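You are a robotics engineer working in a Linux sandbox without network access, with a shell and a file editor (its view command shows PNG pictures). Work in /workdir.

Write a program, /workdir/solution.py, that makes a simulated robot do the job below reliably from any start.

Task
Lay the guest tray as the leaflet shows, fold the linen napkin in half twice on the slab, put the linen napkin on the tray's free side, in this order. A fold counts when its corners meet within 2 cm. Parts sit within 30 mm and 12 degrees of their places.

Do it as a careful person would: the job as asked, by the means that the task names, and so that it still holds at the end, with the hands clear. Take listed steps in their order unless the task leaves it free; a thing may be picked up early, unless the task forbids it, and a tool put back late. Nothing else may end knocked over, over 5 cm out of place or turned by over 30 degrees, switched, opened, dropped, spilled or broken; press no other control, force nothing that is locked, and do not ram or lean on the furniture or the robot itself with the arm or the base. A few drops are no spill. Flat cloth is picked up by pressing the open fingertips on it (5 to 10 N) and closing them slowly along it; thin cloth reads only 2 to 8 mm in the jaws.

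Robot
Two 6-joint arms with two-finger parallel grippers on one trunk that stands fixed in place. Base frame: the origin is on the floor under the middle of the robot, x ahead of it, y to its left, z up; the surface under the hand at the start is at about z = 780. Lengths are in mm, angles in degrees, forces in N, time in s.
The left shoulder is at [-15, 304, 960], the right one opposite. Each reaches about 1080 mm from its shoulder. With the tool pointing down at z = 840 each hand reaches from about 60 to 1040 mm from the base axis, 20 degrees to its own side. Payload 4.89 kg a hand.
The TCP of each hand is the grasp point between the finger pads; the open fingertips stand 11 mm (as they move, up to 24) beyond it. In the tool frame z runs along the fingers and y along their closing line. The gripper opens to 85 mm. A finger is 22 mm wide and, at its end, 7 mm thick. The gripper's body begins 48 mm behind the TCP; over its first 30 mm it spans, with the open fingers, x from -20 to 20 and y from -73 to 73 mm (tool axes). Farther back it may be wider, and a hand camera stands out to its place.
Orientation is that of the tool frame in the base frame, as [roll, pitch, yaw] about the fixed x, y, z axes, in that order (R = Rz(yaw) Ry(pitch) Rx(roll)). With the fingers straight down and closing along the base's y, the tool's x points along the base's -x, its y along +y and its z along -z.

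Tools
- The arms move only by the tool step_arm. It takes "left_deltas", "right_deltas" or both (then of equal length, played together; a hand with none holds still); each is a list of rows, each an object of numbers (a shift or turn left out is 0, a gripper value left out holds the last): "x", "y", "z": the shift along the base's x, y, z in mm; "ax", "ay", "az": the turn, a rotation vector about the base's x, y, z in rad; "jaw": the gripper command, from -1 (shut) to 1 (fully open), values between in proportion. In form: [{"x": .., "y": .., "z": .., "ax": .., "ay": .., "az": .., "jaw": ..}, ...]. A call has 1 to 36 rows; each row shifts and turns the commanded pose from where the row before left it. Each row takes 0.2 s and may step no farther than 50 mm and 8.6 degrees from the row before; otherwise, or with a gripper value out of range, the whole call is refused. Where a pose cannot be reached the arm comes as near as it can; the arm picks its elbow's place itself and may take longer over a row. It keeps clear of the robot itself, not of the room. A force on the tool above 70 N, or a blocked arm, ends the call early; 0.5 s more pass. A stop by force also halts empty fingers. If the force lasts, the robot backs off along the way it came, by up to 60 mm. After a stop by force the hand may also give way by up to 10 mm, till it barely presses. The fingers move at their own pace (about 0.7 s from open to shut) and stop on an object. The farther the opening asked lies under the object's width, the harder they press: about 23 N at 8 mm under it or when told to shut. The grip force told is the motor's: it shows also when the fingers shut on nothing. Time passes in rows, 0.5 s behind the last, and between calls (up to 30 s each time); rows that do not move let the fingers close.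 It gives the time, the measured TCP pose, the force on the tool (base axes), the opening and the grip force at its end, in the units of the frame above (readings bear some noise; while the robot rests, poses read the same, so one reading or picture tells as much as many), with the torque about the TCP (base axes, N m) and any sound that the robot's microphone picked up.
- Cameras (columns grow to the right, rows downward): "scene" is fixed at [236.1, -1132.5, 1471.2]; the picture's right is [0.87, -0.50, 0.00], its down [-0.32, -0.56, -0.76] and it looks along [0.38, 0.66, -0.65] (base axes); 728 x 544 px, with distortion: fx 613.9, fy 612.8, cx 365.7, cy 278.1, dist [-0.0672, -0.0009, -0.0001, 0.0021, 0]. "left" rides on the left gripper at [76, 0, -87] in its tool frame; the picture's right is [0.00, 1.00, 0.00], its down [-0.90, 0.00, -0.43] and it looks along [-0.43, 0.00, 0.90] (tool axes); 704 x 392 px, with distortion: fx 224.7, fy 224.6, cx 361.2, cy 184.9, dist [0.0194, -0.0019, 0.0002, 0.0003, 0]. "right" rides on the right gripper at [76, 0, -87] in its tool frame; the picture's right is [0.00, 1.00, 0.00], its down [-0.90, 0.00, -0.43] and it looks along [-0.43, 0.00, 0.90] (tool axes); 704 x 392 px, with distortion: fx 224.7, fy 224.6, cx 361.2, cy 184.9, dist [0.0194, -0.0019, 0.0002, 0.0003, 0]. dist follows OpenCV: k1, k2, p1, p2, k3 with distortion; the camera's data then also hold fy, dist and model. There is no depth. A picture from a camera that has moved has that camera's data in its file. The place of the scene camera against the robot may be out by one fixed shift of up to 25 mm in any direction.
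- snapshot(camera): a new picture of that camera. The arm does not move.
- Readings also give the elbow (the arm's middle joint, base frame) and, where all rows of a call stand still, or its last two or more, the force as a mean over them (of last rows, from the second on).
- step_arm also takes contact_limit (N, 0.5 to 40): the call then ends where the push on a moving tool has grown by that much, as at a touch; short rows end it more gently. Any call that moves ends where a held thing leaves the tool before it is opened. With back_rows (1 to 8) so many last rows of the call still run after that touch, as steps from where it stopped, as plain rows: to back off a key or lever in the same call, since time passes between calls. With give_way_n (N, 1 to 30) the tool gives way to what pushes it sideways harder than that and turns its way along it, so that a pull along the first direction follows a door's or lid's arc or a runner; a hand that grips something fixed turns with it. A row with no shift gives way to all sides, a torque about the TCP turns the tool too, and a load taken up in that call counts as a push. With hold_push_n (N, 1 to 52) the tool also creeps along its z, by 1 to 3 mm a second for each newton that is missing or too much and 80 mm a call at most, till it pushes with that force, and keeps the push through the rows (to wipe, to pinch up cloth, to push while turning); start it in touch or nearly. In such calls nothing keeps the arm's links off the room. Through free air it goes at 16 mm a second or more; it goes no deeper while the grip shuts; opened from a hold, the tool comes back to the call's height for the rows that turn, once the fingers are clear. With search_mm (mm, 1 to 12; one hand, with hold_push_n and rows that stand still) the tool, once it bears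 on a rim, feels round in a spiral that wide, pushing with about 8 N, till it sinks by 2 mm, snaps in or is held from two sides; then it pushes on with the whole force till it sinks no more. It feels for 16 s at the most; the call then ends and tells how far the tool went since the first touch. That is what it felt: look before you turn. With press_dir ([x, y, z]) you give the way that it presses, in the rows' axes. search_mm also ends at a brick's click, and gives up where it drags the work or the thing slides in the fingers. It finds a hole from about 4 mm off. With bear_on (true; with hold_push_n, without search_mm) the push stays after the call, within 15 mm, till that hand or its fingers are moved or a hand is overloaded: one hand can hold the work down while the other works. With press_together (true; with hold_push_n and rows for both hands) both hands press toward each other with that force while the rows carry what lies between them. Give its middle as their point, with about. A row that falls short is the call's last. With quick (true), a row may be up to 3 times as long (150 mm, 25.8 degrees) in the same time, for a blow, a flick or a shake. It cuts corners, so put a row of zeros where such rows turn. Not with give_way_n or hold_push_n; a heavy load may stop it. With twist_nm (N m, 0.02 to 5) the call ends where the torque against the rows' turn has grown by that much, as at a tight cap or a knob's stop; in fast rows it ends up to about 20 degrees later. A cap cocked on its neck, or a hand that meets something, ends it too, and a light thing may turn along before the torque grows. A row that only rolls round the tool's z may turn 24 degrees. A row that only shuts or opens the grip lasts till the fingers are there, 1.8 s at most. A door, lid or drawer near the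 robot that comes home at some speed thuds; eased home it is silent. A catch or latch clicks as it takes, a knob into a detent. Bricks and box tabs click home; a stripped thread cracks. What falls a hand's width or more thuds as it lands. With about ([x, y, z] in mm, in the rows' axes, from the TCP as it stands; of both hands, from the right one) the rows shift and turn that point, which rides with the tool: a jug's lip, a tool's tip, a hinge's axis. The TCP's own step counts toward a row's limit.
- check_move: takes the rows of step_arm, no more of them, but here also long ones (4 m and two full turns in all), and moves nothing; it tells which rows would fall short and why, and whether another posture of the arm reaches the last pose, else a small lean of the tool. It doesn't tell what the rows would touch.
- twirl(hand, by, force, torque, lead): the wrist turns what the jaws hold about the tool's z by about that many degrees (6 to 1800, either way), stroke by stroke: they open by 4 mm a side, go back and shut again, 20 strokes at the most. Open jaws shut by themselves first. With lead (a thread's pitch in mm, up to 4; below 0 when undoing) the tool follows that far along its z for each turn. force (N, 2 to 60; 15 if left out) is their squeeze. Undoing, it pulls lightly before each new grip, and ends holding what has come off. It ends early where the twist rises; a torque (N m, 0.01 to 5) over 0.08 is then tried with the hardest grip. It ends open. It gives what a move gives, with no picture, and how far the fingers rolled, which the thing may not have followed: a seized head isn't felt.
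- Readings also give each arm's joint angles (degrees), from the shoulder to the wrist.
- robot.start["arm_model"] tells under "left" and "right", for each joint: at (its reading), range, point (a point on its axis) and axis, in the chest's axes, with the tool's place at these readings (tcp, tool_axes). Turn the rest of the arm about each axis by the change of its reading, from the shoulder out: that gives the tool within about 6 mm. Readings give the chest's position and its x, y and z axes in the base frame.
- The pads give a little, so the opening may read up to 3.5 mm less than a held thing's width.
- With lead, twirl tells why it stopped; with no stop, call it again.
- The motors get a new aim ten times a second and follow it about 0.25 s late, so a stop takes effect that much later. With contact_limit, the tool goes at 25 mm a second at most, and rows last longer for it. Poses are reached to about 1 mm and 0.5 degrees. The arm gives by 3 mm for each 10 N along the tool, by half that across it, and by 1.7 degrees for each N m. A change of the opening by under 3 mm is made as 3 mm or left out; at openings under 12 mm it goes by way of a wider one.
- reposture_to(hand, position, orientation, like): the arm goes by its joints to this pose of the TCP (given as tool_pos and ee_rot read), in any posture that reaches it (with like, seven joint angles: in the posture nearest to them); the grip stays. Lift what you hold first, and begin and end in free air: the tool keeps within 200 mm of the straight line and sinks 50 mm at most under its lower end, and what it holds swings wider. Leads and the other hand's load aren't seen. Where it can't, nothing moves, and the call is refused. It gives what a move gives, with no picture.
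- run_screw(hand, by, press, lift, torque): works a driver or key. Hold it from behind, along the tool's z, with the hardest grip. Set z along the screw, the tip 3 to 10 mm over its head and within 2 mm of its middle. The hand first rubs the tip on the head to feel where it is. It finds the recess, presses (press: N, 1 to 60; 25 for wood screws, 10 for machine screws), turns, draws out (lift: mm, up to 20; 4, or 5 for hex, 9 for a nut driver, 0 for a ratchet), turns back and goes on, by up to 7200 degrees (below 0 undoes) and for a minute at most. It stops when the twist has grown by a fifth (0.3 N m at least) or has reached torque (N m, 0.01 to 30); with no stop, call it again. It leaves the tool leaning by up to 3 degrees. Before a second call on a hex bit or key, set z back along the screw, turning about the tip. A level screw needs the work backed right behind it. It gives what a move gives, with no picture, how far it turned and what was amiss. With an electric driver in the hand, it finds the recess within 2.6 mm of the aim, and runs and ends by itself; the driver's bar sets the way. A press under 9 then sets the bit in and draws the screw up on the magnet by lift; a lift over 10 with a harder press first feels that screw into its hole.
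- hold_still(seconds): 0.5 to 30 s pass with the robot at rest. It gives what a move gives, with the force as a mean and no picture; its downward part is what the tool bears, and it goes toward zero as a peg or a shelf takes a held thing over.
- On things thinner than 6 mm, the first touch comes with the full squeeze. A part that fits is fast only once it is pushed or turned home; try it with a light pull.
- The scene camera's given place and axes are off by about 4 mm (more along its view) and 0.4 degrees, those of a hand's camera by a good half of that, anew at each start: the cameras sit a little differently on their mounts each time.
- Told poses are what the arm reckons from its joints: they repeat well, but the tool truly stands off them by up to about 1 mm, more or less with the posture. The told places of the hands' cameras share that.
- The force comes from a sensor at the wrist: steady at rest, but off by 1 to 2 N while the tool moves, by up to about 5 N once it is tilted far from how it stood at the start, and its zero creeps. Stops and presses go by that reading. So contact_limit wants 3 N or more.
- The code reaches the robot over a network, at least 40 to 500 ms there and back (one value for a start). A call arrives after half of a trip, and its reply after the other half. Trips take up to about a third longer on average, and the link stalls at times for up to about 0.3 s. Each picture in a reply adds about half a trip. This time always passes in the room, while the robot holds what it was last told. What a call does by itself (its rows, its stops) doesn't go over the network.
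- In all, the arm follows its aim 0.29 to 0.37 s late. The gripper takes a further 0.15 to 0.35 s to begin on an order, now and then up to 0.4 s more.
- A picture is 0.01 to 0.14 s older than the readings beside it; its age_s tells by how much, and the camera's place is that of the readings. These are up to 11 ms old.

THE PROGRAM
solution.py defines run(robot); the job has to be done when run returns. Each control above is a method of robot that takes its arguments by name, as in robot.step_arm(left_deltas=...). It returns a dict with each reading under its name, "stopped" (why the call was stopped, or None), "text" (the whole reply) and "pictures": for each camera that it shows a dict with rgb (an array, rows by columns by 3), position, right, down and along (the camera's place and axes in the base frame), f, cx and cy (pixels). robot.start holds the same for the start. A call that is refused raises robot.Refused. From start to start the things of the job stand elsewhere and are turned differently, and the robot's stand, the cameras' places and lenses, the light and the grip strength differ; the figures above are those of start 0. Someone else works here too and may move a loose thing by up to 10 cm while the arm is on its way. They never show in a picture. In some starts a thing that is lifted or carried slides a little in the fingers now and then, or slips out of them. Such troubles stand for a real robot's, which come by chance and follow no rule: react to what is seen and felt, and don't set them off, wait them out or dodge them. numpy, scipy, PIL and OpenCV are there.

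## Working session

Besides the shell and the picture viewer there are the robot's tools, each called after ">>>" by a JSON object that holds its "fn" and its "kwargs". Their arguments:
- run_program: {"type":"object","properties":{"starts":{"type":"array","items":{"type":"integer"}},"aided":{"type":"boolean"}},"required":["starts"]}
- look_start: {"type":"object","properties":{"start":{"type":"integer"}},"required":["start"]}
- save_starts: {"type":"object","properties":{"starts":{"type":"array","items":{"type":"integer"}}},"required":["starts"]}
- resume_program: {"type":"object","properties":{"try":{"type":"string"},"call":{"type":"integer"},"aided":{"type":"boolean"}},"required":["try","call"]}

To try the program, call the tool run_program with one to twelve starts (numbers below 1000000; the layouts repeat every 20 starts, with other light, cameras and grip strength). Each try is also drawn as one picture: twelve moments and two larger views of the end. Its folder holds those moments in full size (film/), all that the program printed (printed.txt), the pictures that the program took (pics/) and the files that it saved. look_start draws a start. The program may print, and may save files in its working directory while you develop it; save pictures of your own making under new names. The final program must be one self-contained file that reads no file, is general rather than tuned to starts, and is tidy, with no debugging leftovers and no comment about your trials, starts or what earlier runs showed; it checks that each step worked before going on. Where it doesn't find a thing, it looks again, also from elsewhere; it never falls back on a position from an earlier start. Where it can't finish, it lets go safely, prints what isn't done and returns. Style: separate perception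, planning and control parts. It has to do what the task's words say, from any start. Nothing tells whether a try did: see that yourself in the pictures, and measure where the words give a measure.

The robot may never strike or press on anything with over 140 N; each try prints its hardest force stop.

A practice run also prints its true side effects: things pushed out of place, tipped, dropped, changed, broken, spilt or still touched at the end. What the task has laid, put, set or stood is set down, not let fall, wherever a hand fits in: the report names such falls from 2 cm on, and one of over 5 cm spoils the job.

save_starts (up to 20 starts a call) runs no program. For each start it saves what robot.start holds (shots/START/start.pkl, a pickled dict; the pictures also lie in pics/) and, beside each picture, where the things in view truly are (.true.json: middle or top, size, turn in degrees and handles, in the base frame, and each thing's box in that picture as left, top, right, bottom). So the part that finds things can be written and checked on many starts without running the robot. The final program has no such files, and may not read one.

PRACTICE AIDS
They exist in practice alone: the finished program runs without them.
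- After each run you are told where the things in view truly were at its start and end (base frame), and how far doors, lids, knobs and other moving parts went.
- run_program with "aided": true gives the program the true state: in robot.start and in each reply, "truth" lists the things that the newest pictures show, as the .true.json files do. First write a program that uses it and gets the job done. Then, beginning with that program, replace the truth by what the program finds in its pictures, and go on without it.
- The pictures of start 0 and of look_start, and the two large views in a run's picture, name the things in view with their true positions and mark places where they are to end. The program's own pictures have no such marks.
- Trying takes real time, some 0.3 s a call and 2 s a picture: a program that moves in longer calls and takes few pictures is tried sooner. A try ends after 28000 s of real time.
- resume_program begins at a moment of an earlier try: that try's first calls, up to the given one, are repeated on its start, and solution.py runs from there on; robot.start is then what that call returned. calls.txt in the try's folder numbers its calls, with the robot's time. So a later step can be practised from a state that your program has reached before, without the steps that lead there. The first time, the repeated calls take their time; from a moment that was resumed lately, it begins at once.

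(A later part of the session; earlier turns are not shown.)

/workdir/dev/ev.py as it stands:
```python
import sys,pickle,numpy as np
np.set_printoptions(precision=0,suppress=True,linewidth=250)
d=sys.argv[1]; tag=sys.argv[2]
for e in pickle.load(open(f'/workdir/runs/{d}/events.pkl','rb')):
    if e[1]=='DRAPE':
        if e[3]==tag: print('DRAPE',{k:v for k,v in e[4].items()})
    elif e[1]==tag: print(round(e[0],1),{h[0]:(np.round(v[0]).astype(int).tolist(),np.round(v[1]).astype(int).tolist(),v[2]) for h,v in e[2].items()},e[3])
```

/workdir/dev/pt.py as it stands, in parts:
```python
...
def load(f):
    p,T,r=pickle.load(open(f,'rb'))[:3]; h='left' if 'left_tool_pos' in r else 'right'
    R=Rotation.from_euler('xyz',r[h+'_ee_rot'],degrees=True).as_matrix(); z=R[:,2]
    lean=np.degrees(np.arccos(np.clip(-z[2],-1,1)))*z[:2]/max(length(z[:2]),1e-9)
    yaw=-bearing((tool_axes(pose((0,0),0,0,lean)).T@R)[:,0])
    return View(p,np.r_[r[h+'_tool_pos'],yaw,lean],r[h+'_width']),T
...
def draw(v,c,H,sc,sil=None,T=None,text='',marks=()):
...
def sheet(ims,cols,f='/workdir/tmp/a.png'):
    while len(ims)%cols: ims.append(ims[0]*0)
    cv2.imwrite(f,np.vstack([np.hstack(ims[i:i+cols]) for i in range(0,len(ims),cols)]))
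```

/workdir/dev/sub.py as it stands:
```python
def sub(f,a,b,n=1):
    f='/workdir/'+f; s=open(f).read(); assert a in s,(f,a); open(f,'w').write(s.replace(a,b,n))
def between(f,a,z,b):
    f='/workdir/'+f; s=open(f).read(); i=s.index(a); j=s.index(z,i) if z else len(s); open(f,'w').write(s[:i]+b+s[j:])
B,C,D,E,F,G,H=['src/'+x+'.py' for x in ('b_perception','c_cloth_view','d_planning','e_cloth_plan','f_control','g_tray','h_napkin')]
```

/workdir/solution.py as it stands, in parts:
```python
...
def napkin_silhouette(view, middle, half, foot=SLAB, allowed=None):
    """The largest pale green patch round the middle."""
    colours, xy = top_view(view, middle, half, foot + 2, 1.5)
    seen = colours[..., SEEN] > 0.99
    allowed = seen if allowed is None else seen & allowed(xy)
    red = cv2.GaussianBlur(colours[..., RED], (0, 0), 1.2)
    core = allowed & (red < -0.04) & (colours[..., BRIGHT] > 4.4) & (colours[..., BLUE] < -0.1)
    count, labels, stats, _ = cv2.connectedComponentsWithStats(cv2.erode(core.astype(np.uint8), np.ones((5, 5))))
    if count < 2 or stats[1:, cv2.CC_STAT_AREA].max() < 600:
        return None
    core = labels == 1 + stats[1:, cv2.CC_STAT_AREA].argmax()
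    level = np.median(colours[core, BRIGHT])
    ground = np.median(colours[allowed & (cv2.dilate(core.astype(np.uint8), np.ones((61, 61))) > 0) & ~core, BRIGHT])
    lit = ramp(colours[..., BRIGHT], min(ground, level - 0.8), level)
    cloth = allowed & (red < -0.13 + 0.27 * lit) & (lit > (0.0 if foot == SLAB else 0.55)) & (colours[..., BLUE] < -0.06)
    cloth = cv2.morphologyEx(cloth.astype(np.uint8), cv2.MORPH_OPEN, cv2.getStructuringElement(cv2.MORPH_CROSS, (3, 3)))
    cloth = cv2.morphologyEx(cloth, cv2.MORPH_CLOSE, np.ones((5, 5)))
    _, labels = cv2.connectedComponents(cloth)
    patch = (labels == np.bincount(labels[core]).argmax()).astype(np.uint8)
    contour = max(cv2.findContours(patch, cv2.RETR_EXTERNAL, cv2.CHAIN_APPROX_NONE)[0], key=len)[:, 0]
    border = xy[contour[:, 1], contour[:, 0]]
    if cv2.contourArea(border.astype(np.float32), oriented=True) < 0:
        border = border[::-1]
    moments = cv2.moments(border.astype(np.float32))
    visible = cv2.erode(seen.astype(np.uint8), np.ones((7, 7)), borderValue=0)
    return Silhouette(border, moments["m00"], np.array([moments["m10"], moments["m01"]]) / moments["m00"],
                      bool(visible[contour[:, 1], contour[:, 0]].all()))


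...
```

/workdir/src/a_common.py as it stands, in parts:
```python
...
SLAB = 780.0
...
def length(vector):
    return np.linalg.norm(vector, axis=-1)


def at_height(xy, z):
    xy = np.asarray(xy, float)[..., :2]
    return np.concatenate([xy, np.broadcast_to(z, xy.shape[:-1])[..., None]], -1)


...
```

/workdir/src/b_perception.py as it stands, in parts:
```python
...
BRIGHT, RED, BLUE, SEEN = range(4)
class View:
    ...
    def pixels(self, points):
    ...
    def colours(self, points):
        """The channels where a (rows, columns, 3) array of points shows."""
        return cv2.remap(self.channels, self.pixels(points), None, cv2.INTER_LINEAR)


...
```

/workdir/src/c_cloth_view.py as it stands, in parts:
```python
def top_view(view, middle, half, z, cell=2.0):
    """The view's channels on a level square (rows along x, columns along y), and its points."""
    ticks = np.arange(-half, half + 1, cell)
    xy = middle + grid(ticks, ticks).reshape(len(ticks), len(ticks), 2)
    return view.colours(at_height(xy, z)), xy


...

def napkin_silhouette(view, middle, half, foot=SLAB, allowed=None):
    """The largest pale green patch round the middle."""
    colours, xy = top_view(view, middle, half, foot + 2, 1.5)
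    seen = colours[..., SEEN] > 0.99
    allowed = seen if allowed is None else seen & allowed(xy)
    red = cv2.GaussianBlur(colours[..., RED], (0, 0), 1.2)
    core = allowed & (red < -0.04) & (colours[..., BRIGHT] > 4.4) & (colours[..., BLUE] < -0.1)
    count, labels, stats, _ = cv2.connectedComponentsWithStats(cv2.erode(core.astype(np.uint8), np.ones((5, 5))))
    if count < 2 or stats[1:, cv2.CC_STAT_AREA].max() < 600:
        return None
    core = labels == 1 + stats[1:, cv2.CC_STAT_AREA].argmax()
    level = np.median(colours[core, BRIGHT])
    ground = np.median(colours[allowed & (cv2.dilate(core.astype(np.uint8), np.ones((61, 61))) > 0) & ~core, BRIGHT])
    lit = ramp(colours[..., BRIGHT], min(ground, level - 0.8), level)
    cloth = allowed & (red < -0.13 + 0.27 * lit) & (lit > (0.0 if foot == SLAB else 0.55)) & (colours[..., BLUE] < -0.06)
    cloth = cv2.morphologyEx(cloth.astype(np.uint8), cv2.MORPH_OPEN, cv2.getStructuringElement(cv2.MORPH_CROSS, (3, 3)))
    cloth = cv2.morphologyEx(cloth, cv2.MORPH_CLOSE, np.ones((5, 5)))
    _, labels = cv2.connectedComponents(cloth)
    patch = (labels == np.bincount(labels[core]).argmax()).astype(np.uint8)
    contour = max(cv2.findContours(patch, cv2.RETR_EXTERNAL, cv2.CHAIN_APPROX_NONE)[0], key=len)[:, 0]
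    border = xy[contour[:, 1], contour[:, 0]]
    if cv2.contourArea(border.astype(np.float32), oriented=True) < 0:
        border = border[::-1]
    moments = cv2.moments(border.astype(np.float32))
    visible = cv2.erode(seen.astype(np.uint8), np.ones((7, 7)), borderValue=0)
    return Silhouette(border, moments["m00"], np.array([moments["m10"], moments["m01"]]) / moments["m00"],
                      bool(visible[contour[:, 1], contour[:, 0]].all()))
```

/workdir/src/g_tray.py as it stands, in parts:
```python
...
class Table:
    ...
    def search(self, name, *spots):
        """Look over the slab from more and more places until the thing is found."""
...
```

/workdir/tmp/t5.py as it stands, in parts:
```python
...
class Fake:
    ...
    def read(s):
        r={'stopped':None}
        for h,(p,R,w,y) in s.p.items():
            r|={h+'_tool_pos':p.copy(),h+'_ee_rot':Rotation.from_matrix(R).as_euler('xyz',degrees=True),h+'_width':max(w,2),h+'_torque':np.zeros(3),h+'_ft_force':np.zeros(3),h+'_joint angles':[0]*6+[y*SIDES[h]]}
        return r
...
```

View /workdir/tmp/a.png

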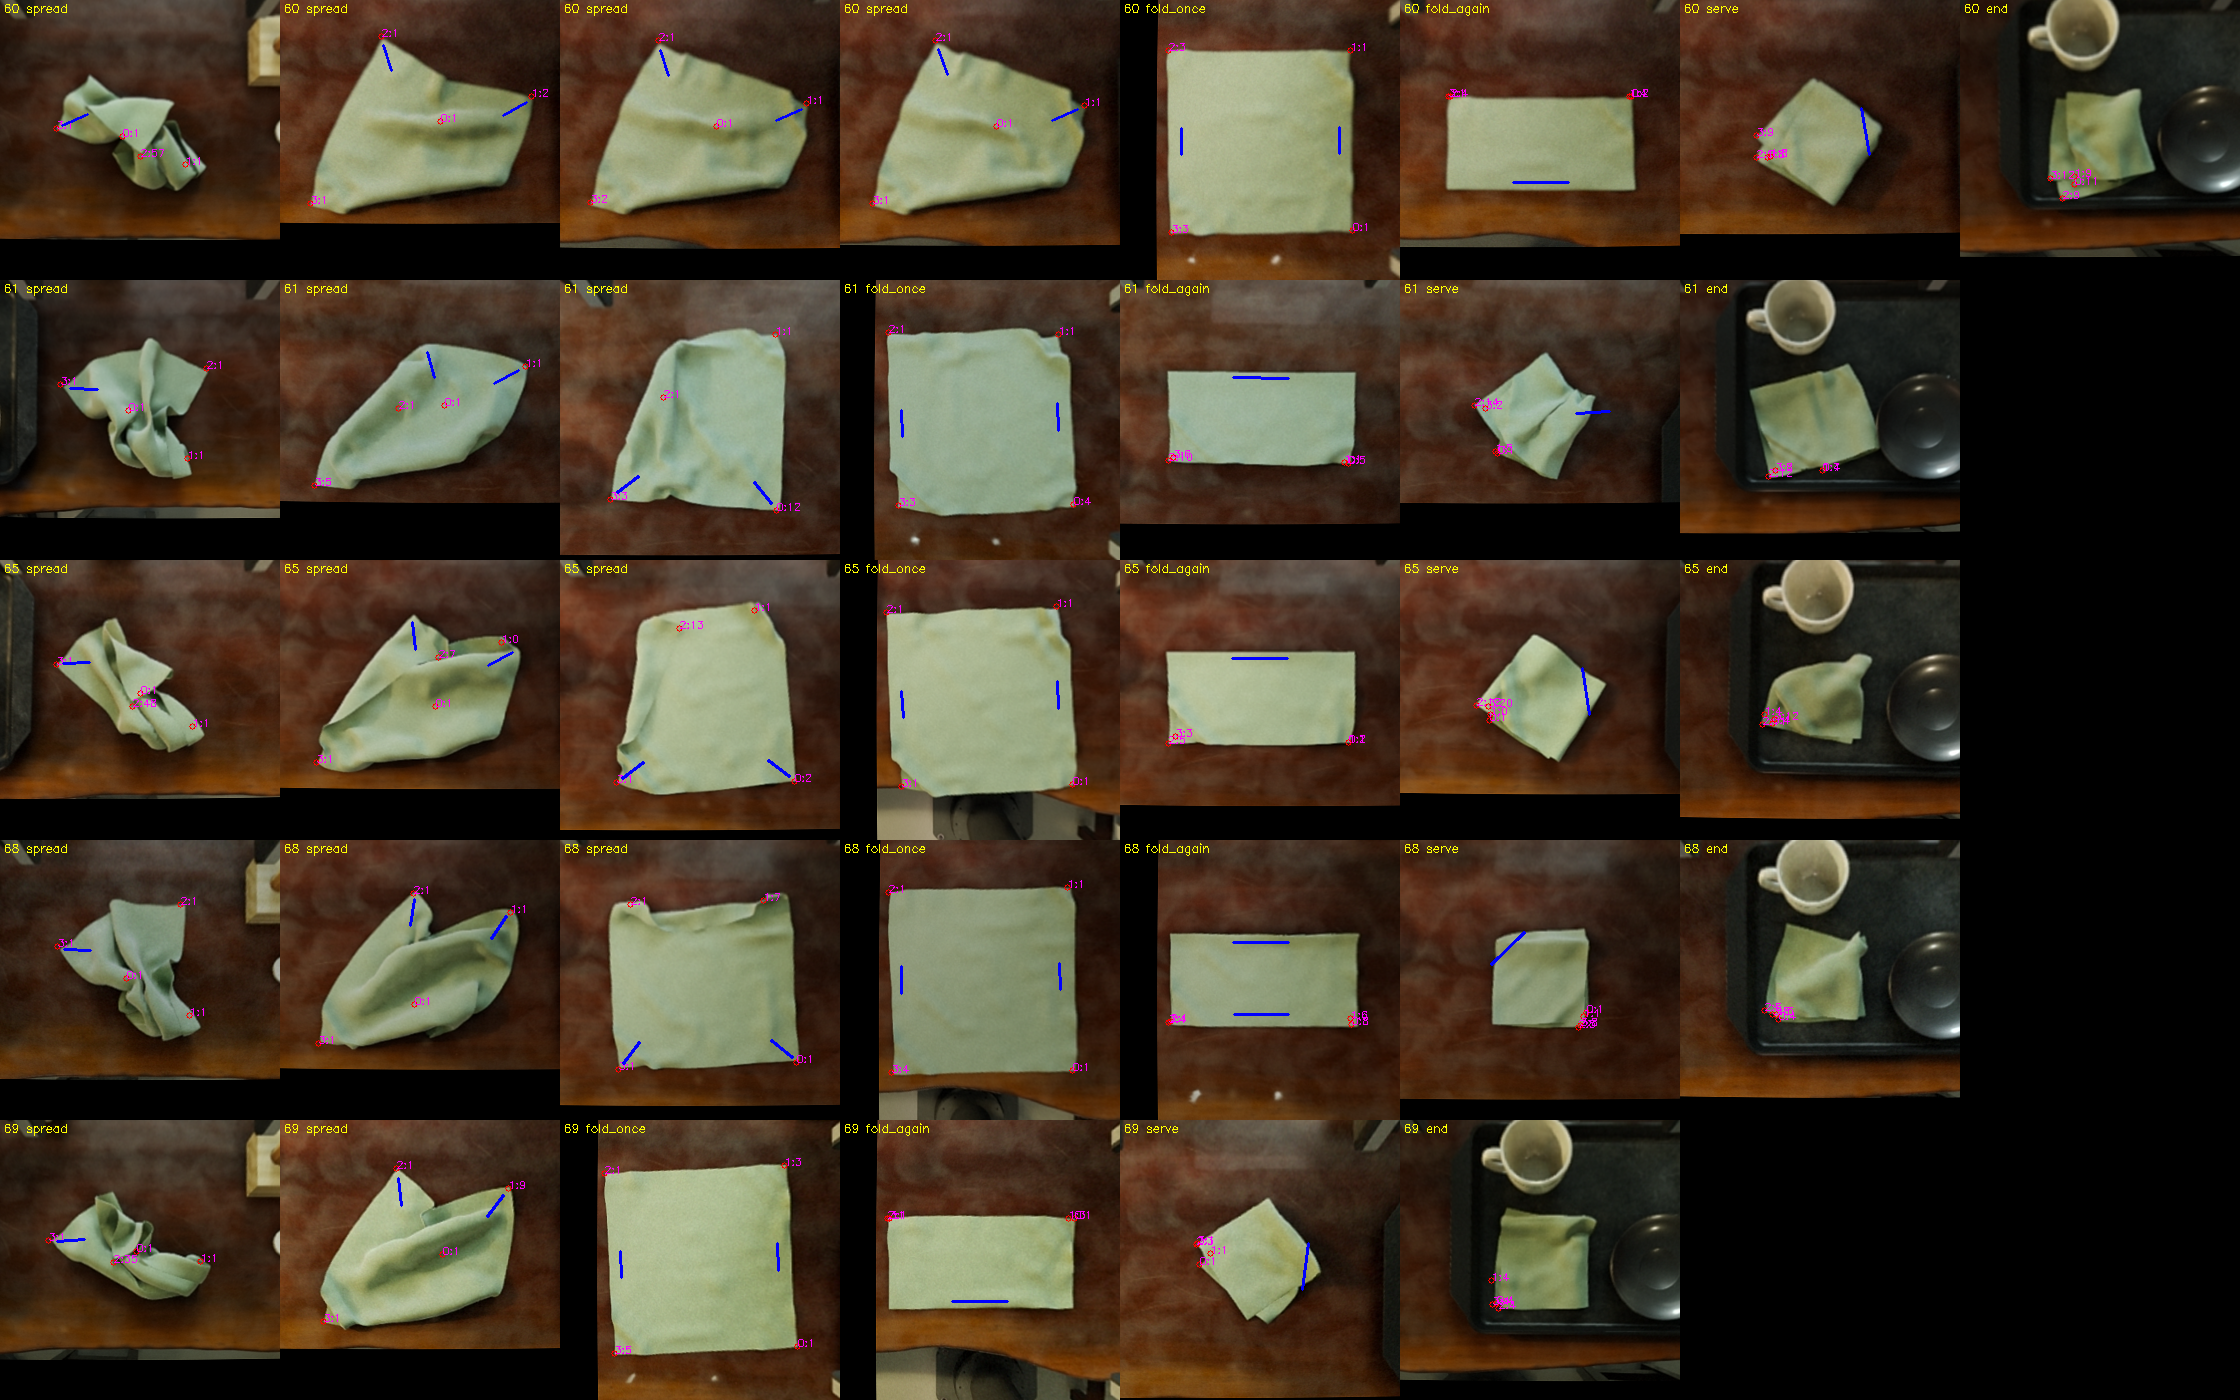

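```bash
cd /workdir; cat > dev/pairs.py <<'E'
# python dev/pairs.py batch [v] : corner distances through the folds
import re,glob,sys,ast,numpy as np
np.set_printoptions(precision=0,suppress=True,linewidth=220)
for f in sorted(glob.glob(f'/workdir/runs/{sys.argv[1]}_start*/log.txt')):
    T=open(f).read().split('\n'); tag=None; out=[]
    for l in T:
        m=re.search(r'DRAPE (\w+)',l)
        if m: tag=m[1]; out.append('\n   '+tag[:10]+':') if tag!='spread' else 0
        m=re.search(r'\] +(pinch|laid|free|ironed|precreased|pressed).*?(\[\[[-\d, \[\]]*\]\])$',l)
        if m and tag and tag!='spread':
            C=np.array(ast.literal_eval(m[2])); D=np.linalg.norm(C[:,None]-C,axis=2); d=np.sort(D[np.triu_indices(4,1)])
            out.append(f'{m[1]} '+(f'{d[0]:.0f},{d[1]:.0f}' if d[2]>90 else f'[{d[-1]:.0f}]')+(' '+str((C-C.mean(0)*[1,1,0]-[0,0,781]).round().astype(int).tolist()).replace(' ','') if m[1]=='free' and d[2]<90 and len(sys.argv)>2 else ''))
    if out: print(f.split('/')[3][4:],' '.join(re.findall(r": '?([\w.-]+)",T[0])),' '.join(out))
E
python dev/pairs.py 045 v; python dev/ev.py 045_start68 fold_again | cut -c1-260 | tail -14
```

```text
start60 28 8 15 1 cone 0 1 radial 
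   fold_once: pinch 240,242 laid 4,4 free 4,5 ironed 4,4 
   fold_again: pinch 3,4 laid [39] free [38] [[-8,-7,7],[-8,-12,7],[-8,9,0],[24,9,8]] 
   serve: pinch [42] laid [38] free [38] [[0,-13,10],[12,-14,8],[-21,4,8],[10,23,11]]
start61 32 22 15 1 both 0 1 across 
   fold_once: pinch 229,235 laid 9,11 free 9,10 ironed 7,10 pinch 5,15 precreased 4,13 
   fold_again: pinch 5,15 laid [81] free [81] [[-36,-14,0],[-33,-11,4],[36,20,13],[32,4,1]] 
   serve: pinch [76] laid [81] free [81] [[3,-38,3],[2,-38,6],[-6,42,11],[2,32,7]]
start65 28 14 15 1 pre 0 1 radial 
   fold_once: pinch 228,238 laid 1,16 free 2,15 ironed 1,14 pinch 2,21 precreased 2,18 
   fold_again: pinch 4,19 laid [34] free [32] [[-14,-5,0],[-4,-7,-1],[10,15,11],[8,-3,19]] 
   serve: pinch [35] laid [19] free [20] [[-5,-6,3],[9,6,3],[-6,10,10],[1,-10,11]]
start68 28 8 15 1 two 0 0 radial 
   fold_once: pinch 237,243 laid 5,8 free 5,8 
   fold_again: pinch 3,6 laid [26] free [25] [[12,-6,0],[6,-2,0],[-10,6,4],[-7,3,7]] 
   serve: pinch [28] laid [26] free [25] [[-7,-8,3],[1,-5,4],[7,13,4],[0,1,7]]
start69 32 22 15 1 both 0 0 radial 
   fold_once: pinch 237,241 laid 4,9 free 3,9 pinch 1,12 precreased 1,13 
   fold_again: pinch 1,13 laid [33] free [32] [[-20,2,0],[-3,-14,0],[11,6,2],[12,5,0]] 
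   serve: pinch [35] laid [45] free [43] [[-7,-3,3],[28,5,3],[-14,-6,3],[-8,3,3]]
318.9 {'l': ([655, 60, 1073], [180, 0, -90], 85.2), 'r': ([420, -541, 1110], [180, 0, -180], 84.7)} [[586, -86, 788], [594, -84, 786], [590, 185, 781], [588, 188, 784]]
325.6 {'l': ([654, 39, 1073], [-180, 0, 90], 85.2), 'r': ([420, -541, 1110], [180, 0, -180], 84.7)} [[586, -86, 788], [594, -84, 786], [590, 185, 781], [588, 188, 784]]
DRAPE {'grips': {'left': (np.float64(707.7183039700093), np.float64(49.11852632053169), np.float64(-179.9150150592063)), 'right': (np.float64(599.7036576946676), np.float64(48.95831163930128), np.float64(0.08498494079370289))}, 'tail': np.float64(90.0849849407
332.5 {'l': ([710, 49, 863], [180, 13, 0], 82.3), 'r': ([597, 50, 861], [-180, 13, 180], 82.1)} [[586, -86, 788], [594, -84, 786], [590, 185, 781], [588, 188, 784]]
334.3 {'l': ([710, 50, 796], [180, 13, 0], 82.3), 'r': ([597, 49, 797], [180, 13, 180], 82.1)} [[586, -86, 789], [594, -84, 786], [590, 185, 781], [588, 188, 784]]
337.1 {'l': ([710, 50, 797], [-180, 12, 0], 75.1), 'r': ([598, 49, 795], [180, 13, 180], 83.3)} [[588, -86, 789], [594, -84, 787], [592, 186, 782], [590, 188, 784]]
347.6 {'l': ([712, 50, 806], [-180, 12, 0], 4.3), 'r': ([596, 50, 808], [180, 13, 180], 4.8)} [[587, -47, 790], [592, -46, 788], [593, 151, 782], [594, 152, 785]]
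349.2 {'l': ([712, 50, 807], [-180, 13, 0], 4.3), 'r': ([595, 49, 809], [180, 13, 180], 4.3)} [[586, -48, 789], [591, -46, 787], [593, 151, 782], [593, 152, 785]]
350.9 {'l': ([714, 49, 862], [180, 13, 0], 4.3), 'r': ([595, 48, 861], [-180, 13, -180], 3.6)} [[587, -22, 789], [592, -20, 787], [596, 123, 781], [597, 124, 784]]
355.1 {'l': ([464, 108, 939], [-180, 13, 90], 4.3), 'r': ([465, -11, 938], [180, 13, -90], 3.6)} [[476, -17, 818], [473, -14, 820], [451, -4, 809], [450, -7, 810]]
359.2 {'l': ([695, 108, 810], [-165, 13, 92], 4.8), 'r': ([696, -10, 812], [165, 13, -92], 4.1)} [[605, -22, 781], [598, -17, 781], [583, -9, 786], [586, -12, 789]]
361.8 {'l': ([695, 108, 810], [-165, 13, 92], 29.5), 'r': ([697, -10, 814], [165, 13, -92], 29.5)} [[607, -24, 781], [600, -20, 781], [585, -12, 785], [588, -15, 788]]
363.8 {'l': ([704, 116, 900], [-165, 13, 92], 29.5), 'r': ([704, -18, 896], [165, 13, -92], 29.5)} [[607, -24, 781], [601, -20, 781], [585, -12, 785], [588, -15, 788]]
368.5 {'l': ([650, 49, 1094], [180, 0, -180], 85.2), 'r': ([420, -540, 1110], [180, 0, -180], 85.2)} [[607, -24, 781], [601, -20, 781], [585, -12, 785], [588, -15, 788]]
```

```bash
cd /workdir; ls runs/045_start70 | head -30 | tr '\n' ' '; sed -n 50,56p runs/045_start70/calls.txt | cut -c1-300; grep -rh -i "mean" runs/*/printed.txt runs/*/log*.txt 2>/dev/null | head -3 | cut -c1-500; echo; sed -n '/DRAPE/,$p' runs/045_start66/log.txt | grep -v rock | sed 's/\[\[.*\]\]$//' | tail -12 | cut -c1-200; for s in 61 65; do grep -B6 -A3 "near the other" runs/045_start$s/log.txt | sed 's/\[\[.*\]\]$//' | cut -c1-250; done
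```

```text
calls.txt events.pkl film film.png log.txt p001_right_leaflet.pkl p002_left_.pkl p003_left_.pkl p004_right_.pkl p005_right_.pkl p006_right_tray.pkl p007_right_carry_cup_1.pkl p008_right_cup_1.pkl p009_right_tray.pkl p010_right_carry_saucer.pkl p011_right_saucer.pkl p012_right_.pkl p013_left_spread.pkl p014_left_spread.pkl p015_left_spread.pkl p016_left_spread.pkl p017_left_spread.pkl pics printed.txt solution.py 50 133.5 s step_arm
51 133.8 s snapshot
52 138.6 s step_arm
53 140.4 s step_arm
54 142.4 s step_arm
55 151.9 s step_arm
56 153.5 s step_arm
left_mean force: [-0.2, 0.29, -0.79]
right_mean force: [6.94, 0.77, -0.94]

[132] search napkin
[135]   seen 15 area 0.40 True rect [507.5 232.4] 111.0 [167.3 120.1] gaps [-12.3  -5.4  31.6  15.2] 
[135] DRAPE spread {'right': [528.0, 124.0, 45.0], 'left': [416.0, 320.0, 44.0]} tail 393 end [414.8 212.5] head 180 hang 238 room [20.  17.4]
[144]       push 5 [(40.4, 3.3, -0.091), (40.0, 7.7, -0.226)]
[148]       push 6 [(2.0, 1.9, 0.056), (2.4, 6.5, -0.134)]
[149]   pinch [2.4, 2.0] 
[158]     guarded False [[2.8, 97.7, -0.4], [-5.4, -100.0, 0.3]] [2.4, 1.6]
[164]   laid True [2.4, 1.6] 
[170]       push 14 [(50.4, 1.5, -0.051), (50.0, 3.6, -0.145)]
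[171]   free 
[176] search napkin
[206] END cpu 4
[134]         rock right -0.155
[134]         rock left 0.207
[143]       push 6 [(4.8, 7.6, 0.162), (4.8, 6.2, -0.179)]
[144]   pinch [4.8, 4.8] 
[152]     guarded False [[-6.9, 100.5, 0.3], [5.9, -100.2, 0.2]] [2.0, 2.0]
[158]   laid True [2.0, 2.0] 
[158] STOPPED stopped in row 1 (left hand): the arm was blocked (arm near the other arm); the commanded pose is now the measured one
[158]     off 29.5 False {'right': [14.1, -16.5, 19.9, -0.1, 0.1, -0.1], 'left': [19.1, 10.3, 20.0, 0.0, -0.1, 0.2]}
[162]       push 14 [(50.4, -0.2, 0.21), (50.4, 0.6, -0.051)]
[164]   free 
[181]         rock right -0.007
[181]         rock left -0.101
[187]       push 6 [(2.2, 9.1, -0.006), (1.4, 5.8, -0.061)]
[189]   pinch [1.4, 2.2] 
[197]     guarded False [[-0.8, 103.1, 0.8], [0.3, -102.3, 0.3]] [1.4, 2.2]
[203]   laid True [1.4, 2.2] 
[205] STOPPED stopped in row 4 (left hand): the arm was blocked (arm near the other arm); the commanded pose is now the measured one
[205]     off 18.6 False {'right': [-5.4, -7.5, 15.2, -0.0, -6.3, -8.3], 'left': [-5.1, 8.5, 15.8, 0.0, -6.1, 8.3]}
[208]       push 14 [(50.4, 3.0, 0.119), (50.0, 2.1, -0.096)]
[210]   free 
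```

```bash
cd /workdir; python - <<'E'
import pickle,glob
f=sorted(glob.glob('runs/045_start70/p*.pkl'))[12]; p,T,r=pickle.load(open(f,'rb')); print(r)
E
grep -h rock runs/045_start*/log.txt | wc -l; python - <<'E'
import re,glob,numpy as np
idle=[]
for f in glob.glob('/workdir/runs/045_start*/log.txt'):
    L=open(f).read().split('\n'); prev=''
    for l in L:
        if 'rock' in l and ('DRAPE' in prev or 'IDLE' in prev): idle.append(float(l.split()[-1])); prev='IDLE'
        else: prev=l
print(len(idle),np.mean(idle),np.std(idle))
E
```

```text
{'left_tool_pos': [565.9, 13.7, 1092.9], 'left_ee_rot': [180.0, 0.1, -179.9], 'left_ft_force': [0.2, -0.4, 0.2], 'left_torque': [0.05, 0.01, 0.04], 'left_width': 85.3, 'left_grip_force': 0.0, 'left_joint angles': [26.9, 19.7, 0.0, 74.0, 93.8, 90.1, 27.0], 'left_elbow': [184.9, 349.0, 1360.0], "left joints allow a turn about the tool's z of": [200.0, -140.0]}
290
101 0.003554455445544553 0.0723159288764095
```

```bash
cd /workdir; cat > tmp/t11.py <<'E'
exec(open('dev/pt.py').read())
ims=[]
for f in sorted(glob.glob('runs/045_start66/p01[2-9]*.pkl'))[:7]:
    v,T=load(f); nap=[t for t in T if t['name']=='linen napkin']
    if not nap: continue
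    c=np.array(nap[0]['centre'][:2]); col,xy=top_view(v,c,30,783); print(f[17:],np.median(col.reshape(-1,4),0).round(2).tolist(), np.percentile(col[...,RED],[5,95]).round(2).tolist(), bool(napkin_silhouette(v,c,300)))
    ims.append(cv2.resize(v.picture['rgb'][:,:,::-1],None,fx=.6,fy=.6))
sheet(ims,4)
import collections
for d in sorted(glob.glob('runs/04[345]_start*')):
    out={}
    for f in sorted(glob.glob(d+'/p*_spread.pkl'))[:1]+sorted(glob.glob(d+'/p*_right_.pkl'))[-1:]:
        v,T=load(f); nap=[t for t in T if t['name']=='linen napkin']
        if nap:
            col,xy=top_view(v,np.array(nap[0]['centre'][:2]),24,785); out[f.split('_')[2][0]]=' '.join('%.2f'%x for x in np.median(col.reshape(-1,4),0)[:3])
    if d[5:8]!='044': print(d[5:],out)
E
python tmp/t11.py; python dev/ev.py 045_start67 spread | cut -c1-230 | grep -v DRAPE | sed -n 14,24p
```

```text
p012_right_.pkl [4.78000020980835, -0.15000000596046448, -0.2800000011920929, 1.0] [-0.36, 0.3] True
p013_left_spread.pkl [5.03000020980835, -0.029999999329447746, -0.2800000011920929, 1.0] [-0.12, 0.02] False
p014_left_search.pkl [5.059999942779541, -0.029999999329447746, -0.28999999165534973, 1.0] [-0.11, 0.01] True
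p015_left_spread.pkl [5.0, -0.029999999329447746, -0.30000001192092896, 1.0] [-0.12, 0.03] True
p016_left_spread.pkl [5.099999904632568, -0.029999999329447746, -0.2800000011920929, 1.0] [-0.06, 0.0] False
p017_left_search.pkl [5.099999904632568, -0.029999999329447746, -0.2800000011920929, 1.0] [-0.06, 0.0] False
p018_left_search.pkl [5.03000020980835, -0.029999999329447746, -0.2800000011920929, 1.0] [-0.06, 0.01] False
043_start40 {'l': '5.22 -0.11 -0.30', 'r': '5.15 -0.15 -0.17'}
043_start41 {'l': '5.29 -0.08 -0.18', 'r': '4.95 -0.19 -0.19'}
043_start42 {'l': '5.08 -0.06 -0.35', 'r': '4.65 -0.15 -0.33'}
043_start43 {'l': '5.12 -0.13 -0.22', 'r': '4.93 -0.17 -0.28'}
043_start44 {'l': '4.93 -0.04 -0.37', 'r': '5.04 -0.18 -0.20'}
043_start45 {'l': '5.06 -0.08 -0.46', 'r': '5.00 -0.17 -0.18'}
043_start46 {'r': '4.83 -0.18 -0.25'}
043_start47 {'r': '4.97 -0.25 -0.25'}
043_start48 {'l': '5.17 -0.07 -0.21', 'r': '5.16 -0.15 -0.22'}
043_start49 {'l': '5.03 -0.03 -0.41', 'r': '4.98 -0.12 -0.19'}
043_start50 {'l': '4.93 -0.09 -0.30', 'r': '5.06 -0.18 -0.24'}
043_start51 {'l': '4.77 -0.23 -0.30', 'r': '4.80 -0.11 -0.31'}
045_start60 {'l': '4.96 -0.03 -0.46', 'r': '5.16 -0.12 -0.24'}
045_start61 {'l': '5.13 -0.13 -0.18', 'r': '4.94 -0.18 -0.22'}
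045_start62 {'l': '5.18 -0.05 -0.29', 'r': '4.48 -0.21 -0.28'}
045_start63 {'l': '4.60 -0.12 -0.52', 'r': '4.90 -0.15 -0.33'}
045_start64 {'l': '5.21 -0.06 -0.25', 'r': '5.01 -0.15 -0.22'}
045_start65 {'l': '5.02 -0.06 -0.44', 'r': '5.20 -0.08 -0.22'}
045_start66 {'l': '5.05 -0.03 -0.27', 'r': '4.71 -0.16 -0.28'}
045_start67 {'l': '4.94 -0.10 -0.42', 'r': '4.89 -0.11 -0.23'}
045_start68 {'l': '4.59 -0.14 -0.46', 'r': '4.91 -0.12 -0.21'}
045_start69 {'l': '4.74 -0.13 -0.51', 'r': '5.01 -0.13 -0.28'}
045_start70 {'l': '5.23 -0.10 -0.24', 'r': '5.16 -0.15 -0.26'}
045_start71 {'l': '5.12 -0.15 -0.25', 'r': '4.61 -0.19 -0.36'}
155.5 {'l': ([623, 207, 808], [180, 0, 91], 40.3), 'r': ([565, 53, 808], [-180, 0, -148], 40.3)} [[533, 157, 782], [586, 26, 782], [659, 208, 781], [433, 313, 781]]
157.3 {'l': ([623, 207, 803], [180, 0, 91], 40.7), 'r': ([564, 53, 803], [-180, 0, -148], 40.3)} [[533, 157, 782], [586, 26, 781], [660, 208, 780], [433, 313, 781]]
165.9 {'l': ([623, 206, 805], [180, 0, 91], 1.5), 'r': ([565, 53, 805], [-180, 0, -148], 1.5)} [[531, 158, 782], [576, 43, 781], [637, 207, 780], [433, 313, 781]]
167.3 {'l': ([623, 207, 805], [180, 0, 91], 1.5), 'r': ([564, 53, 805], [-180, 0, -148], 1.5)} [[531, 158, 782], [575, 43, 781], [635, 207, 780], [433, 313, 781]]
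168.7 {'l': ([622, 207, 862], [180, 0, 91], 1.5), 'r': ([565, 53, 864], [-180, 0, -148], 1.5)} [[529, 154, 781], [577, 38, 825], [630, 191, 810], [437, 314, 781]]
172.9 {'l': ([384, 280, 1082], [-180, 0, 114], 1.5), 'r': ([387, 116, 1082], [180, 0, -126], 1.5)} [[389, 39, 854], [404, 107, 1042], [401, 258, 1031], [378, 282, 814]]
177.3 {'l': ([384, 305, 1082], [180, 0, 113], 1.5), 'r': ([387, 91, 1082], [180, 0, -126], 1.5)} [[366, 38, 848], [404, 83, 1042], [394, 279, 1031], [391, 284, 820]]
178.3 {'l': ([384, 302, 1082], [180, 0, 113], 1.5), 'r': ([388, 95, 1082], [180, 0, -126], 1.5)} [[376, 36, 848], [405, 87, 1041], [399, 280, 1031], [385, 284, 814]]
183.1 {'l': ([686, 300, 828], [180, 0, 113], 1.5), 'r': ([691, 95, 828], [180, 0, -126], 1.5)} [[464, 37, 782], [707, 87, 787], [681, 274, 782], [449, 301, 786]]
185.5 {'l': ([673, 294, 808], [180, 0, 113], 1.5), 'r': ([679, 103, 808], [-180, 0, -126], 1.5)} [[464, 37, 782], [702, 92, 781], [667, 281, 780], [450, 302, 785]]
189.1 {'l': ([709, 310, 803], [-180, 0, 113], 50.5), 'r': ([711, 80, 802], [-180, 0, -126], 50.5)} [[476, 30, 782], [737, 70, 780], [682, 284, 780], [460, 297, 782]]
```

View /workdir/tmp/a.png

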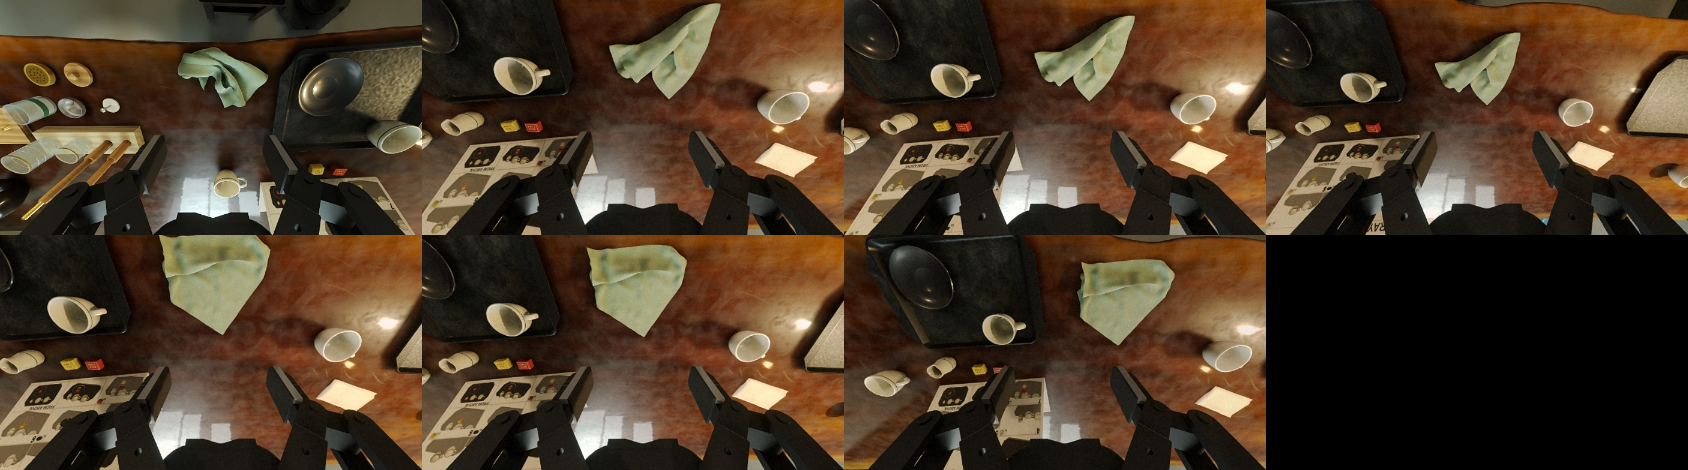

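```bash
cd /workdir
python - <<'EOF'
exec(open('dev/sub.py').read())
sub(C,"core = allowed & (red < -0.04) & (colours[..., BRIGHT] > 4.4) & (colours[..., BLUE] < -0.1)",
 "core = allowed & (red < 0.04) & (colours[..., BRIGHT] > 4.3) & (red + colours[..., BLUE] < -0.2) & (colours[..., BLUE] < -0.08)")
sub(C,"(red < -0.13 + 0.27 * lit)","(red < np.median(red[core]) - 0.02 + 0.25 * lit)")
EOF
cat > tmp/t12.py <<'E'
exec(open('dev/pt.py').read())
import subprocess
old={}; exec(open('src/a_common.py').read()+open('src/b_perception.py').read()+open('runs/045_start60/solution.py').read().split('@dataclass\nclass Tip')[1].split('# -------')[0].join(['@dataclass\nclass Tip','']),old)
n=0; ims=[]
for f in sorted(glob.glob('runs/04[035]_start*/p*.pkl')):
    if not any(k in f for k in ('spread','fold','serve','search','right_.','040')): continue
    try: v,T=load(f)
    except Exception: continue
    nap=[t for t in T or [] if t['name']=='linen napkin']
    if not nap: continue
    c=np.array(nap[0]['centre'][:2]); px=v.pixels(at_height(c,783.))
    if not(100<px[0]<600 and 40<px[1]<260): continue
    tray=[t for t in T if t['name']=='guest tray']; foot=783. if tray and (abs(c-tray[0]['centre'][:2])<(150,200)).all() else 780.
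    a=napkin_silhouette(v,c,300,foot); b=old['napkin_silhouette'](v,c,300,foot); n+=1
    A,B_=(s.area/275**2 if s else 0 for s in (a,b))
    if abs(A-B_)>0.015 or not a or length(a.centre-c)>60: print(f[5:],round(A,2),round(B_,2),nap[0].get('lies_open')); ims.append(draw(v,c,200,1.8,a,None,f[5:21]))
print(n); sheet(ims[:24],8)
E
python tmp/t12.py | tail -40
```

```text
Traceback (most recent call last):
  File "/workdir/tmp/t12.py", line 14, in <module>
    a=napkin_silhouette(v,c,300,foot); b=old['napkin_silhouette'](v,c,300,foot); n+=1
                                         ~~~~~~~~~~~~~~~~~~~~~~~~^^^^^^^^^^^^^^
  File "<string>", line 374, in napkin_silhouette
NameError: name 'top_view' is not defined
```

```bash
cd /workdir; sed -i "s/^old={}; .*/old={}; exec(open('runs\/045_start60\/solution.py').read().split('SIDES = ')[0],old)/" tmp/t12.py; python tmp/t12.py | tail -40
```

```text
040_start20/p001_right_survey.pkl 0.89 0.88 0.25
040_start21/p002_right_survey.pkl 0.22 0.13 0.34
040_start24/p001_right_survey.pkl 1.04 0.29 0.31
040_start26/p002_right_survey.pkl 0.27 0.26 0.26
040_start28/p001_right_survey.pkl 0.9 0.3 0.33
040_start29/p001_right_survey.pkl 0.77 0.25 0.24
040_start30/p001_right_survey.pkl 0.68 0.33 0.33
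043_start40/p001_right_.pkl 0.9 0.89 0.25
043_start44/p001_right_.pkl 1.0 0.99 0.31
043_start45/p001_right_.pkl 0.67 0.32 0.27
043_start45/p045_right_serve.pkl 0.31 0.2 0.22
043_start45/p046_right_serve.pkl 0.31 0.21 0.22
043_start45/p047_right_serve.pkl 0.31 0.21 0.22
043_start46/p001_right_.pkl 0.62 0.29 0.26
043_start46/p036_right_spread.pkl 0.43 0.27 0.27
043_start47/p001_right_.pkl 0.7 0.7 0.25
043_start47/p044_left_spread.pkl 0.7 0.68 0.7
043_start48/p001_right_.pkl 0.85 0.84 0.33
043_start50/p001_right_.pkl 0.59 0.33 0.33
045_start63/p018_left_spread.pkl 0.58 0.51 0.54
045_start65/p017_left_fold_once.pkl 1.39 1.36 0.97
045_start66/p013_left_spread.pkl 0.43 0 0.45
045_start66/p015_left_spread.pkl 0.43 0.4 0.45
045_start66/p016_left_spread.pkl 0.6 0 0.63
045_start66/p017_left_search.pkl 0.61 0 0.63
045_start66/p018_left_search.pkl 0.6 0 0.63
045_start66/p023_left_search.pkl 0.61 0 0.63
288
```

View /workdir/tmp/a.png

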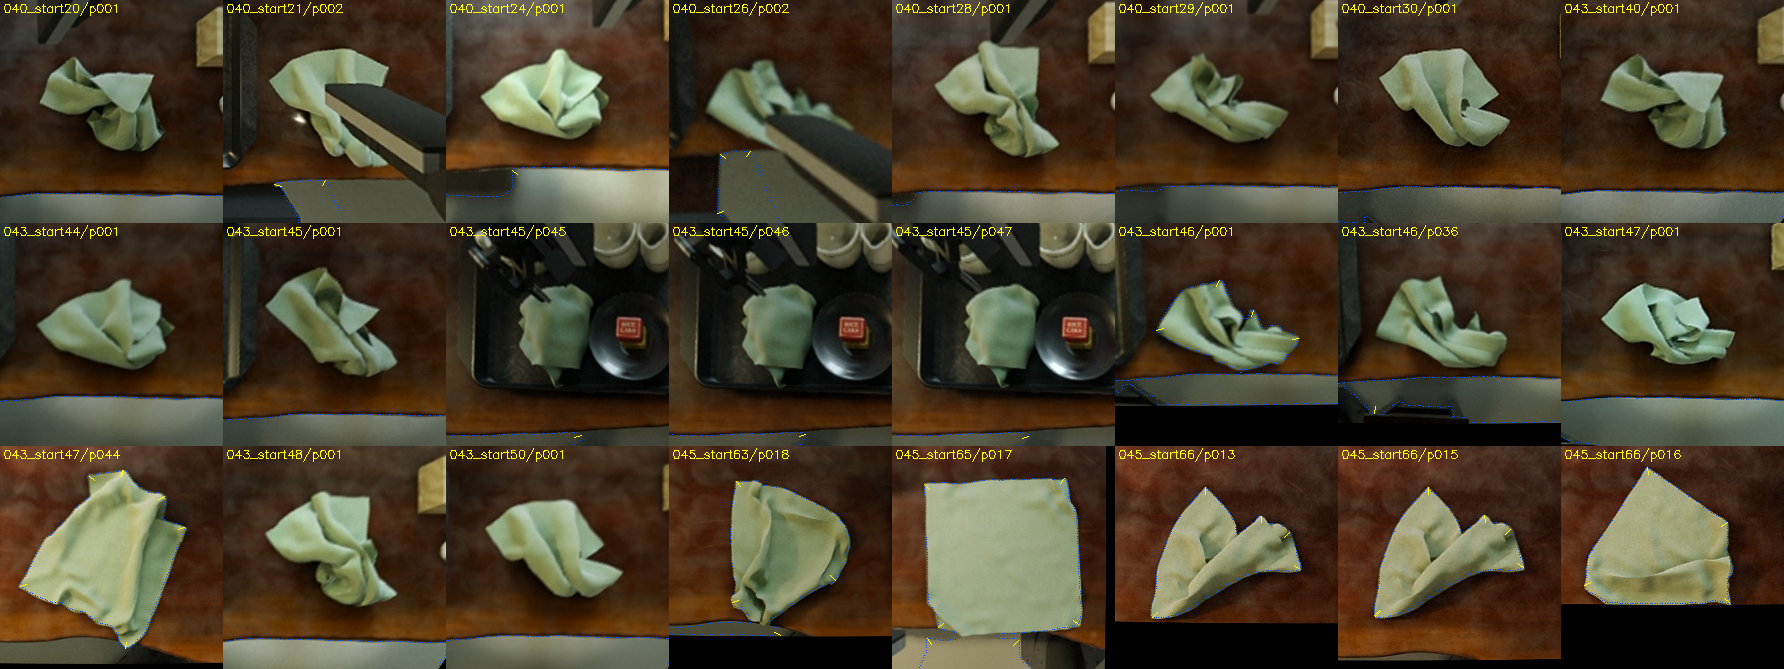

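```bash
cd /workdir; cat > tmp/t13.py <<'E'
exec(open('dev/pt.py').read())
for f in sorted(glob.glob('runs/040_start*/p001*.pkl')+glob.glob('runs/045_start*/p013*.pkl'))+['runs/045_start65/p017_left_fold_once.pkl']:
    v,T=load(f); nap=[t for t in T if t['name']=='linen napkin']; slab=[t for t in T if t['name'].startswith('slab')]
    if not nap: continue
    c=np.array(nap[0]['centre'][:2]); col,xy=top_view(v,c,300,782); ok=(col[...,SEEN]>.99)&(col[...,BRIGHT]>4.3)&(col[...,RED]<.1)
    n=ok&(length(xy-c)<60); sx=slab[0]['centre'][0] if slab else c[0]+400
    fl=ok&(xy[...,0]<sx-520); q=lambda m,ch,p:' '.join('%.2f'%x for x in np.percentile(ch[m],p)) if m.sum()>50 else '-'
    g=-(col[...,RED]+col[...,BLUE])
    print(f[5:22],'nap red',q(n,col[...,RED],[10,50,90]),'green',q(n,g,[5,50]),'| floor red',q(fl,col[...,RED],[5,50]),'green',q(fl,g,[50,95]))
E
python tmp/t13.py
```

```text
Traceback (most recent call last):
  File "/workdir/tmp/t13.py", line 6, in <module>
    n=ok&(length(xy-c)<60); sx=slab[0]['centre'][0] if slab else c[0]+400
                               ~~~~~~~^^^^^^^^^^
KeyError: 'centre'
```

```bash
cd /workdir; sed -i "s/slab\[0\]\['centre'\]/slab[0]['top']/" tmp/t13.py; python tmp/t13.py 2>&1 | tail -28
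```

```text
040_start20/p001_ nap red -0.17 -0.14 -0.07 green 0.26 0.54 | floor red -0.12 -0.06 green 0.24 0.28
040_start21/p001_ nap red -0.24 -0.13 -0.05 green 0.21 0.40 | floor red - green -
040_start22/p001_ nap red -0.22 -0.15 -0.10 green 0.28 0.36 | floor red - green -
040_start23/p001_ nap red -0.23 -0.14 -0.07 green 0.27 0.43 | floor red -0.10 -0.06 green 0.27 0.30
040_start24/p001_ nap red -0.20 -0.13 -0.06 green 0.30 0.43 | floor red -0.10 -0.02 green 0.23 0.27
040_start25/p001_ nap red -0.14 -0.11 -0.01 green 0.25 0.45 | floor red -0.09 -0.02 green 0.17 0.22
040_start26/p001_ nap red -0.28 -0.19 -0.12 green 0.26 0.41 | floor red - green -
040_start27/p001_ nap red -0.15 -0.11 -0.06 green 0.23 0.39 | floor red -0.07 -0.00 green 0.20 0.27
040_start28/p001_ nap red -0.17 -0.08 -0.02 green 0.28 0.48 | floor red -0.08 -0.00 green 0.21 0.25
040_start29/p001_ nap red -0.16 -0.12 -0.05 green 0.26 0.45 | floor red -0.10 -0.03 green 0.24 0.28
040_start30/p001_ nap red -0.18 -0.10 -0.04 green 0.28 0.42 | floor red -0.06 -0.02 green 0.23 0.28
040_start37/p001_ nap red -0.08 -0.05 -0.01 green 0.22 0.38 | floor red -0.00 0.02 green 0.19 0.22
045_start60/p013_ nap red -0.09 -0.05 -0.01 green 0.23 0.35 | floor red - green -
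045_start61/p013_ nap red -0.18 -0.13 -0.11 green 0.22 0.30 | floor red - green -
045_start62/p013_ nap red -0.08 -0.06 -0.04 green 0.22 0.35 | floor red - green -
045_start63/p013_ nap red -0.16 -0.10 -0.04 green 0.30 0.59 | floor red - green -
045_start64/p013_ nap red -0.10 -0.07 -0.05 green 0.25 0.31 | floor red - green -
045_start65/p013_ nap red -0.10 -0.07 -0.04 green 0.25 0.38 | floor red - green -
045_start66/p013_ nap red -0.07 -0.02 0.03 green 0.22 0.33 | floor red - green -
045_start67/p013_ nap red -0.13 -0.07 -0.00 green 0.17 0.30 | floor red - green -
045_start68/p013_ nap red -0.17 -0.11 -0.07 green 0.25 0.52 | floor red - green -
045_start69/p013_ nap red -0.17 -0.09 -0.05 green 0.26 0.49 | floor red - green -
045_start70/p013_ nap red -0.11 -0.10 -0.09 green 0.27 0.33 | floor red - green -
045_start71/p013_ nap red -0.18 -0.11 -0.08 green 0.22 0.36 | floor red - green -
045_start65/p017_ nap red -0.08 -0.07 -0.06 green 0.28 0.30 | floor red 0.05 0.06 green 0.21 0.23
```

```bash
cd /workdir; python - <<'EOF'
exec(open('dev/sub.py').read())
between(C,"def napkin_silhouette","    level = np.median",'''def grown(mask, size):
    return cv2.dilate(mask.astype(np.uint8), np.ones((size, size))) > 0


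def napkin_silhouette(view, middle, half, foot=SLAB, allowed=None):
    """The largest pale green patch round the middle that lies on the red slab or on the tray."""
    colours, xy = top_view(view, middle, half, foot + 2, 1.5)
    seen = colours[..., SEEN] > 0.99
    allowed = seen if allowed is None else seen & allowed(xy)
    red, blue = cv2.GaussianBlur(colours[..., RED], (0, 0), 1.2), colours[..., BLUE]
    green = allowed & (red < 0.04) & (colours[..., BRIGHT] > 4.3) & (red + blue < -0.2) & (blue < -0.08)
    _, labels, stats, _ = cv2.connectedComponentsWithStats(cv2.erode(green.astype(np.uint8), np.ones((5, 5))))
    cores = [labels == i for i in np.argsort(-stats[:, cv2.CC_STAT_AREA]) if i and stats[i, cv2.CC_STAT_AREA] > 600]
    cores = [core for core in cores
             if foot > SLAB or (red[grown(core, 41) & ~grown(core, 21)] > 0.2).mean() > 0.5]
    if not cores:
        return None
    core = cores[0]
''')
sub(C,"(cv2.dilate(core.astype(np.uint8), np.ones((61, 61))) > 0) & ~core","grown(core, 61) & ~core")
sub(C," & (colours[..., BLUE] < -0.06)"," & (blue < -0.06)")
sub('tmp/t12.py',"a=napkin_silhouette(v,c,300,foot);","al=(lambda xy:(abs(xy-tray[0]['centre'][:2])<(150,215)).all(-1)) if foot>780 else None; a=napkin_silhouette(v,c,300,foot,al);")
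EOF
python tmp/t12.py | tail -30
```

```text
040_start20/p001_right_survey.pkl 0.28 0.88 0.25
040_start21/p002_right_survey.pkl 0.12 0.13 0.34
040_start26/p002_right_survey.pkl 0.13 0.26 0.26
043_start40/p001_right_.pkl 0.29 0.89 0.25
043_start44/p001_right_.pkl 0.32 0.99 0.31
043_start47/p001_right_.pkl 0.26 0.7 0.25
043_start47/p044_left_spread.pkl 0.7 0.68 0.7
043_start48/p001_right_.pkl 0.35 0.84 0.33
045_start63/p018_left_spread.pkl 0.58 0.51 0.54
045_start65/p017_left_fold_once.pkl 1.39 1.36 0.97
045_start66/p013_left_spread.pkl 0.43 0 0.45
045_start66/p015_left_spread.pkl 0.43 0.4 0.45
045_start66/p016_left_spread.pkl 0.6 0 0.63
045_start66/p017_left_search.pkl 0.61 0 0.63
045_start66/p018_left_search.pkl 0.6 0 0.63
045_start66/p023_left_search.pkl 0.61 0 0.63
288
```

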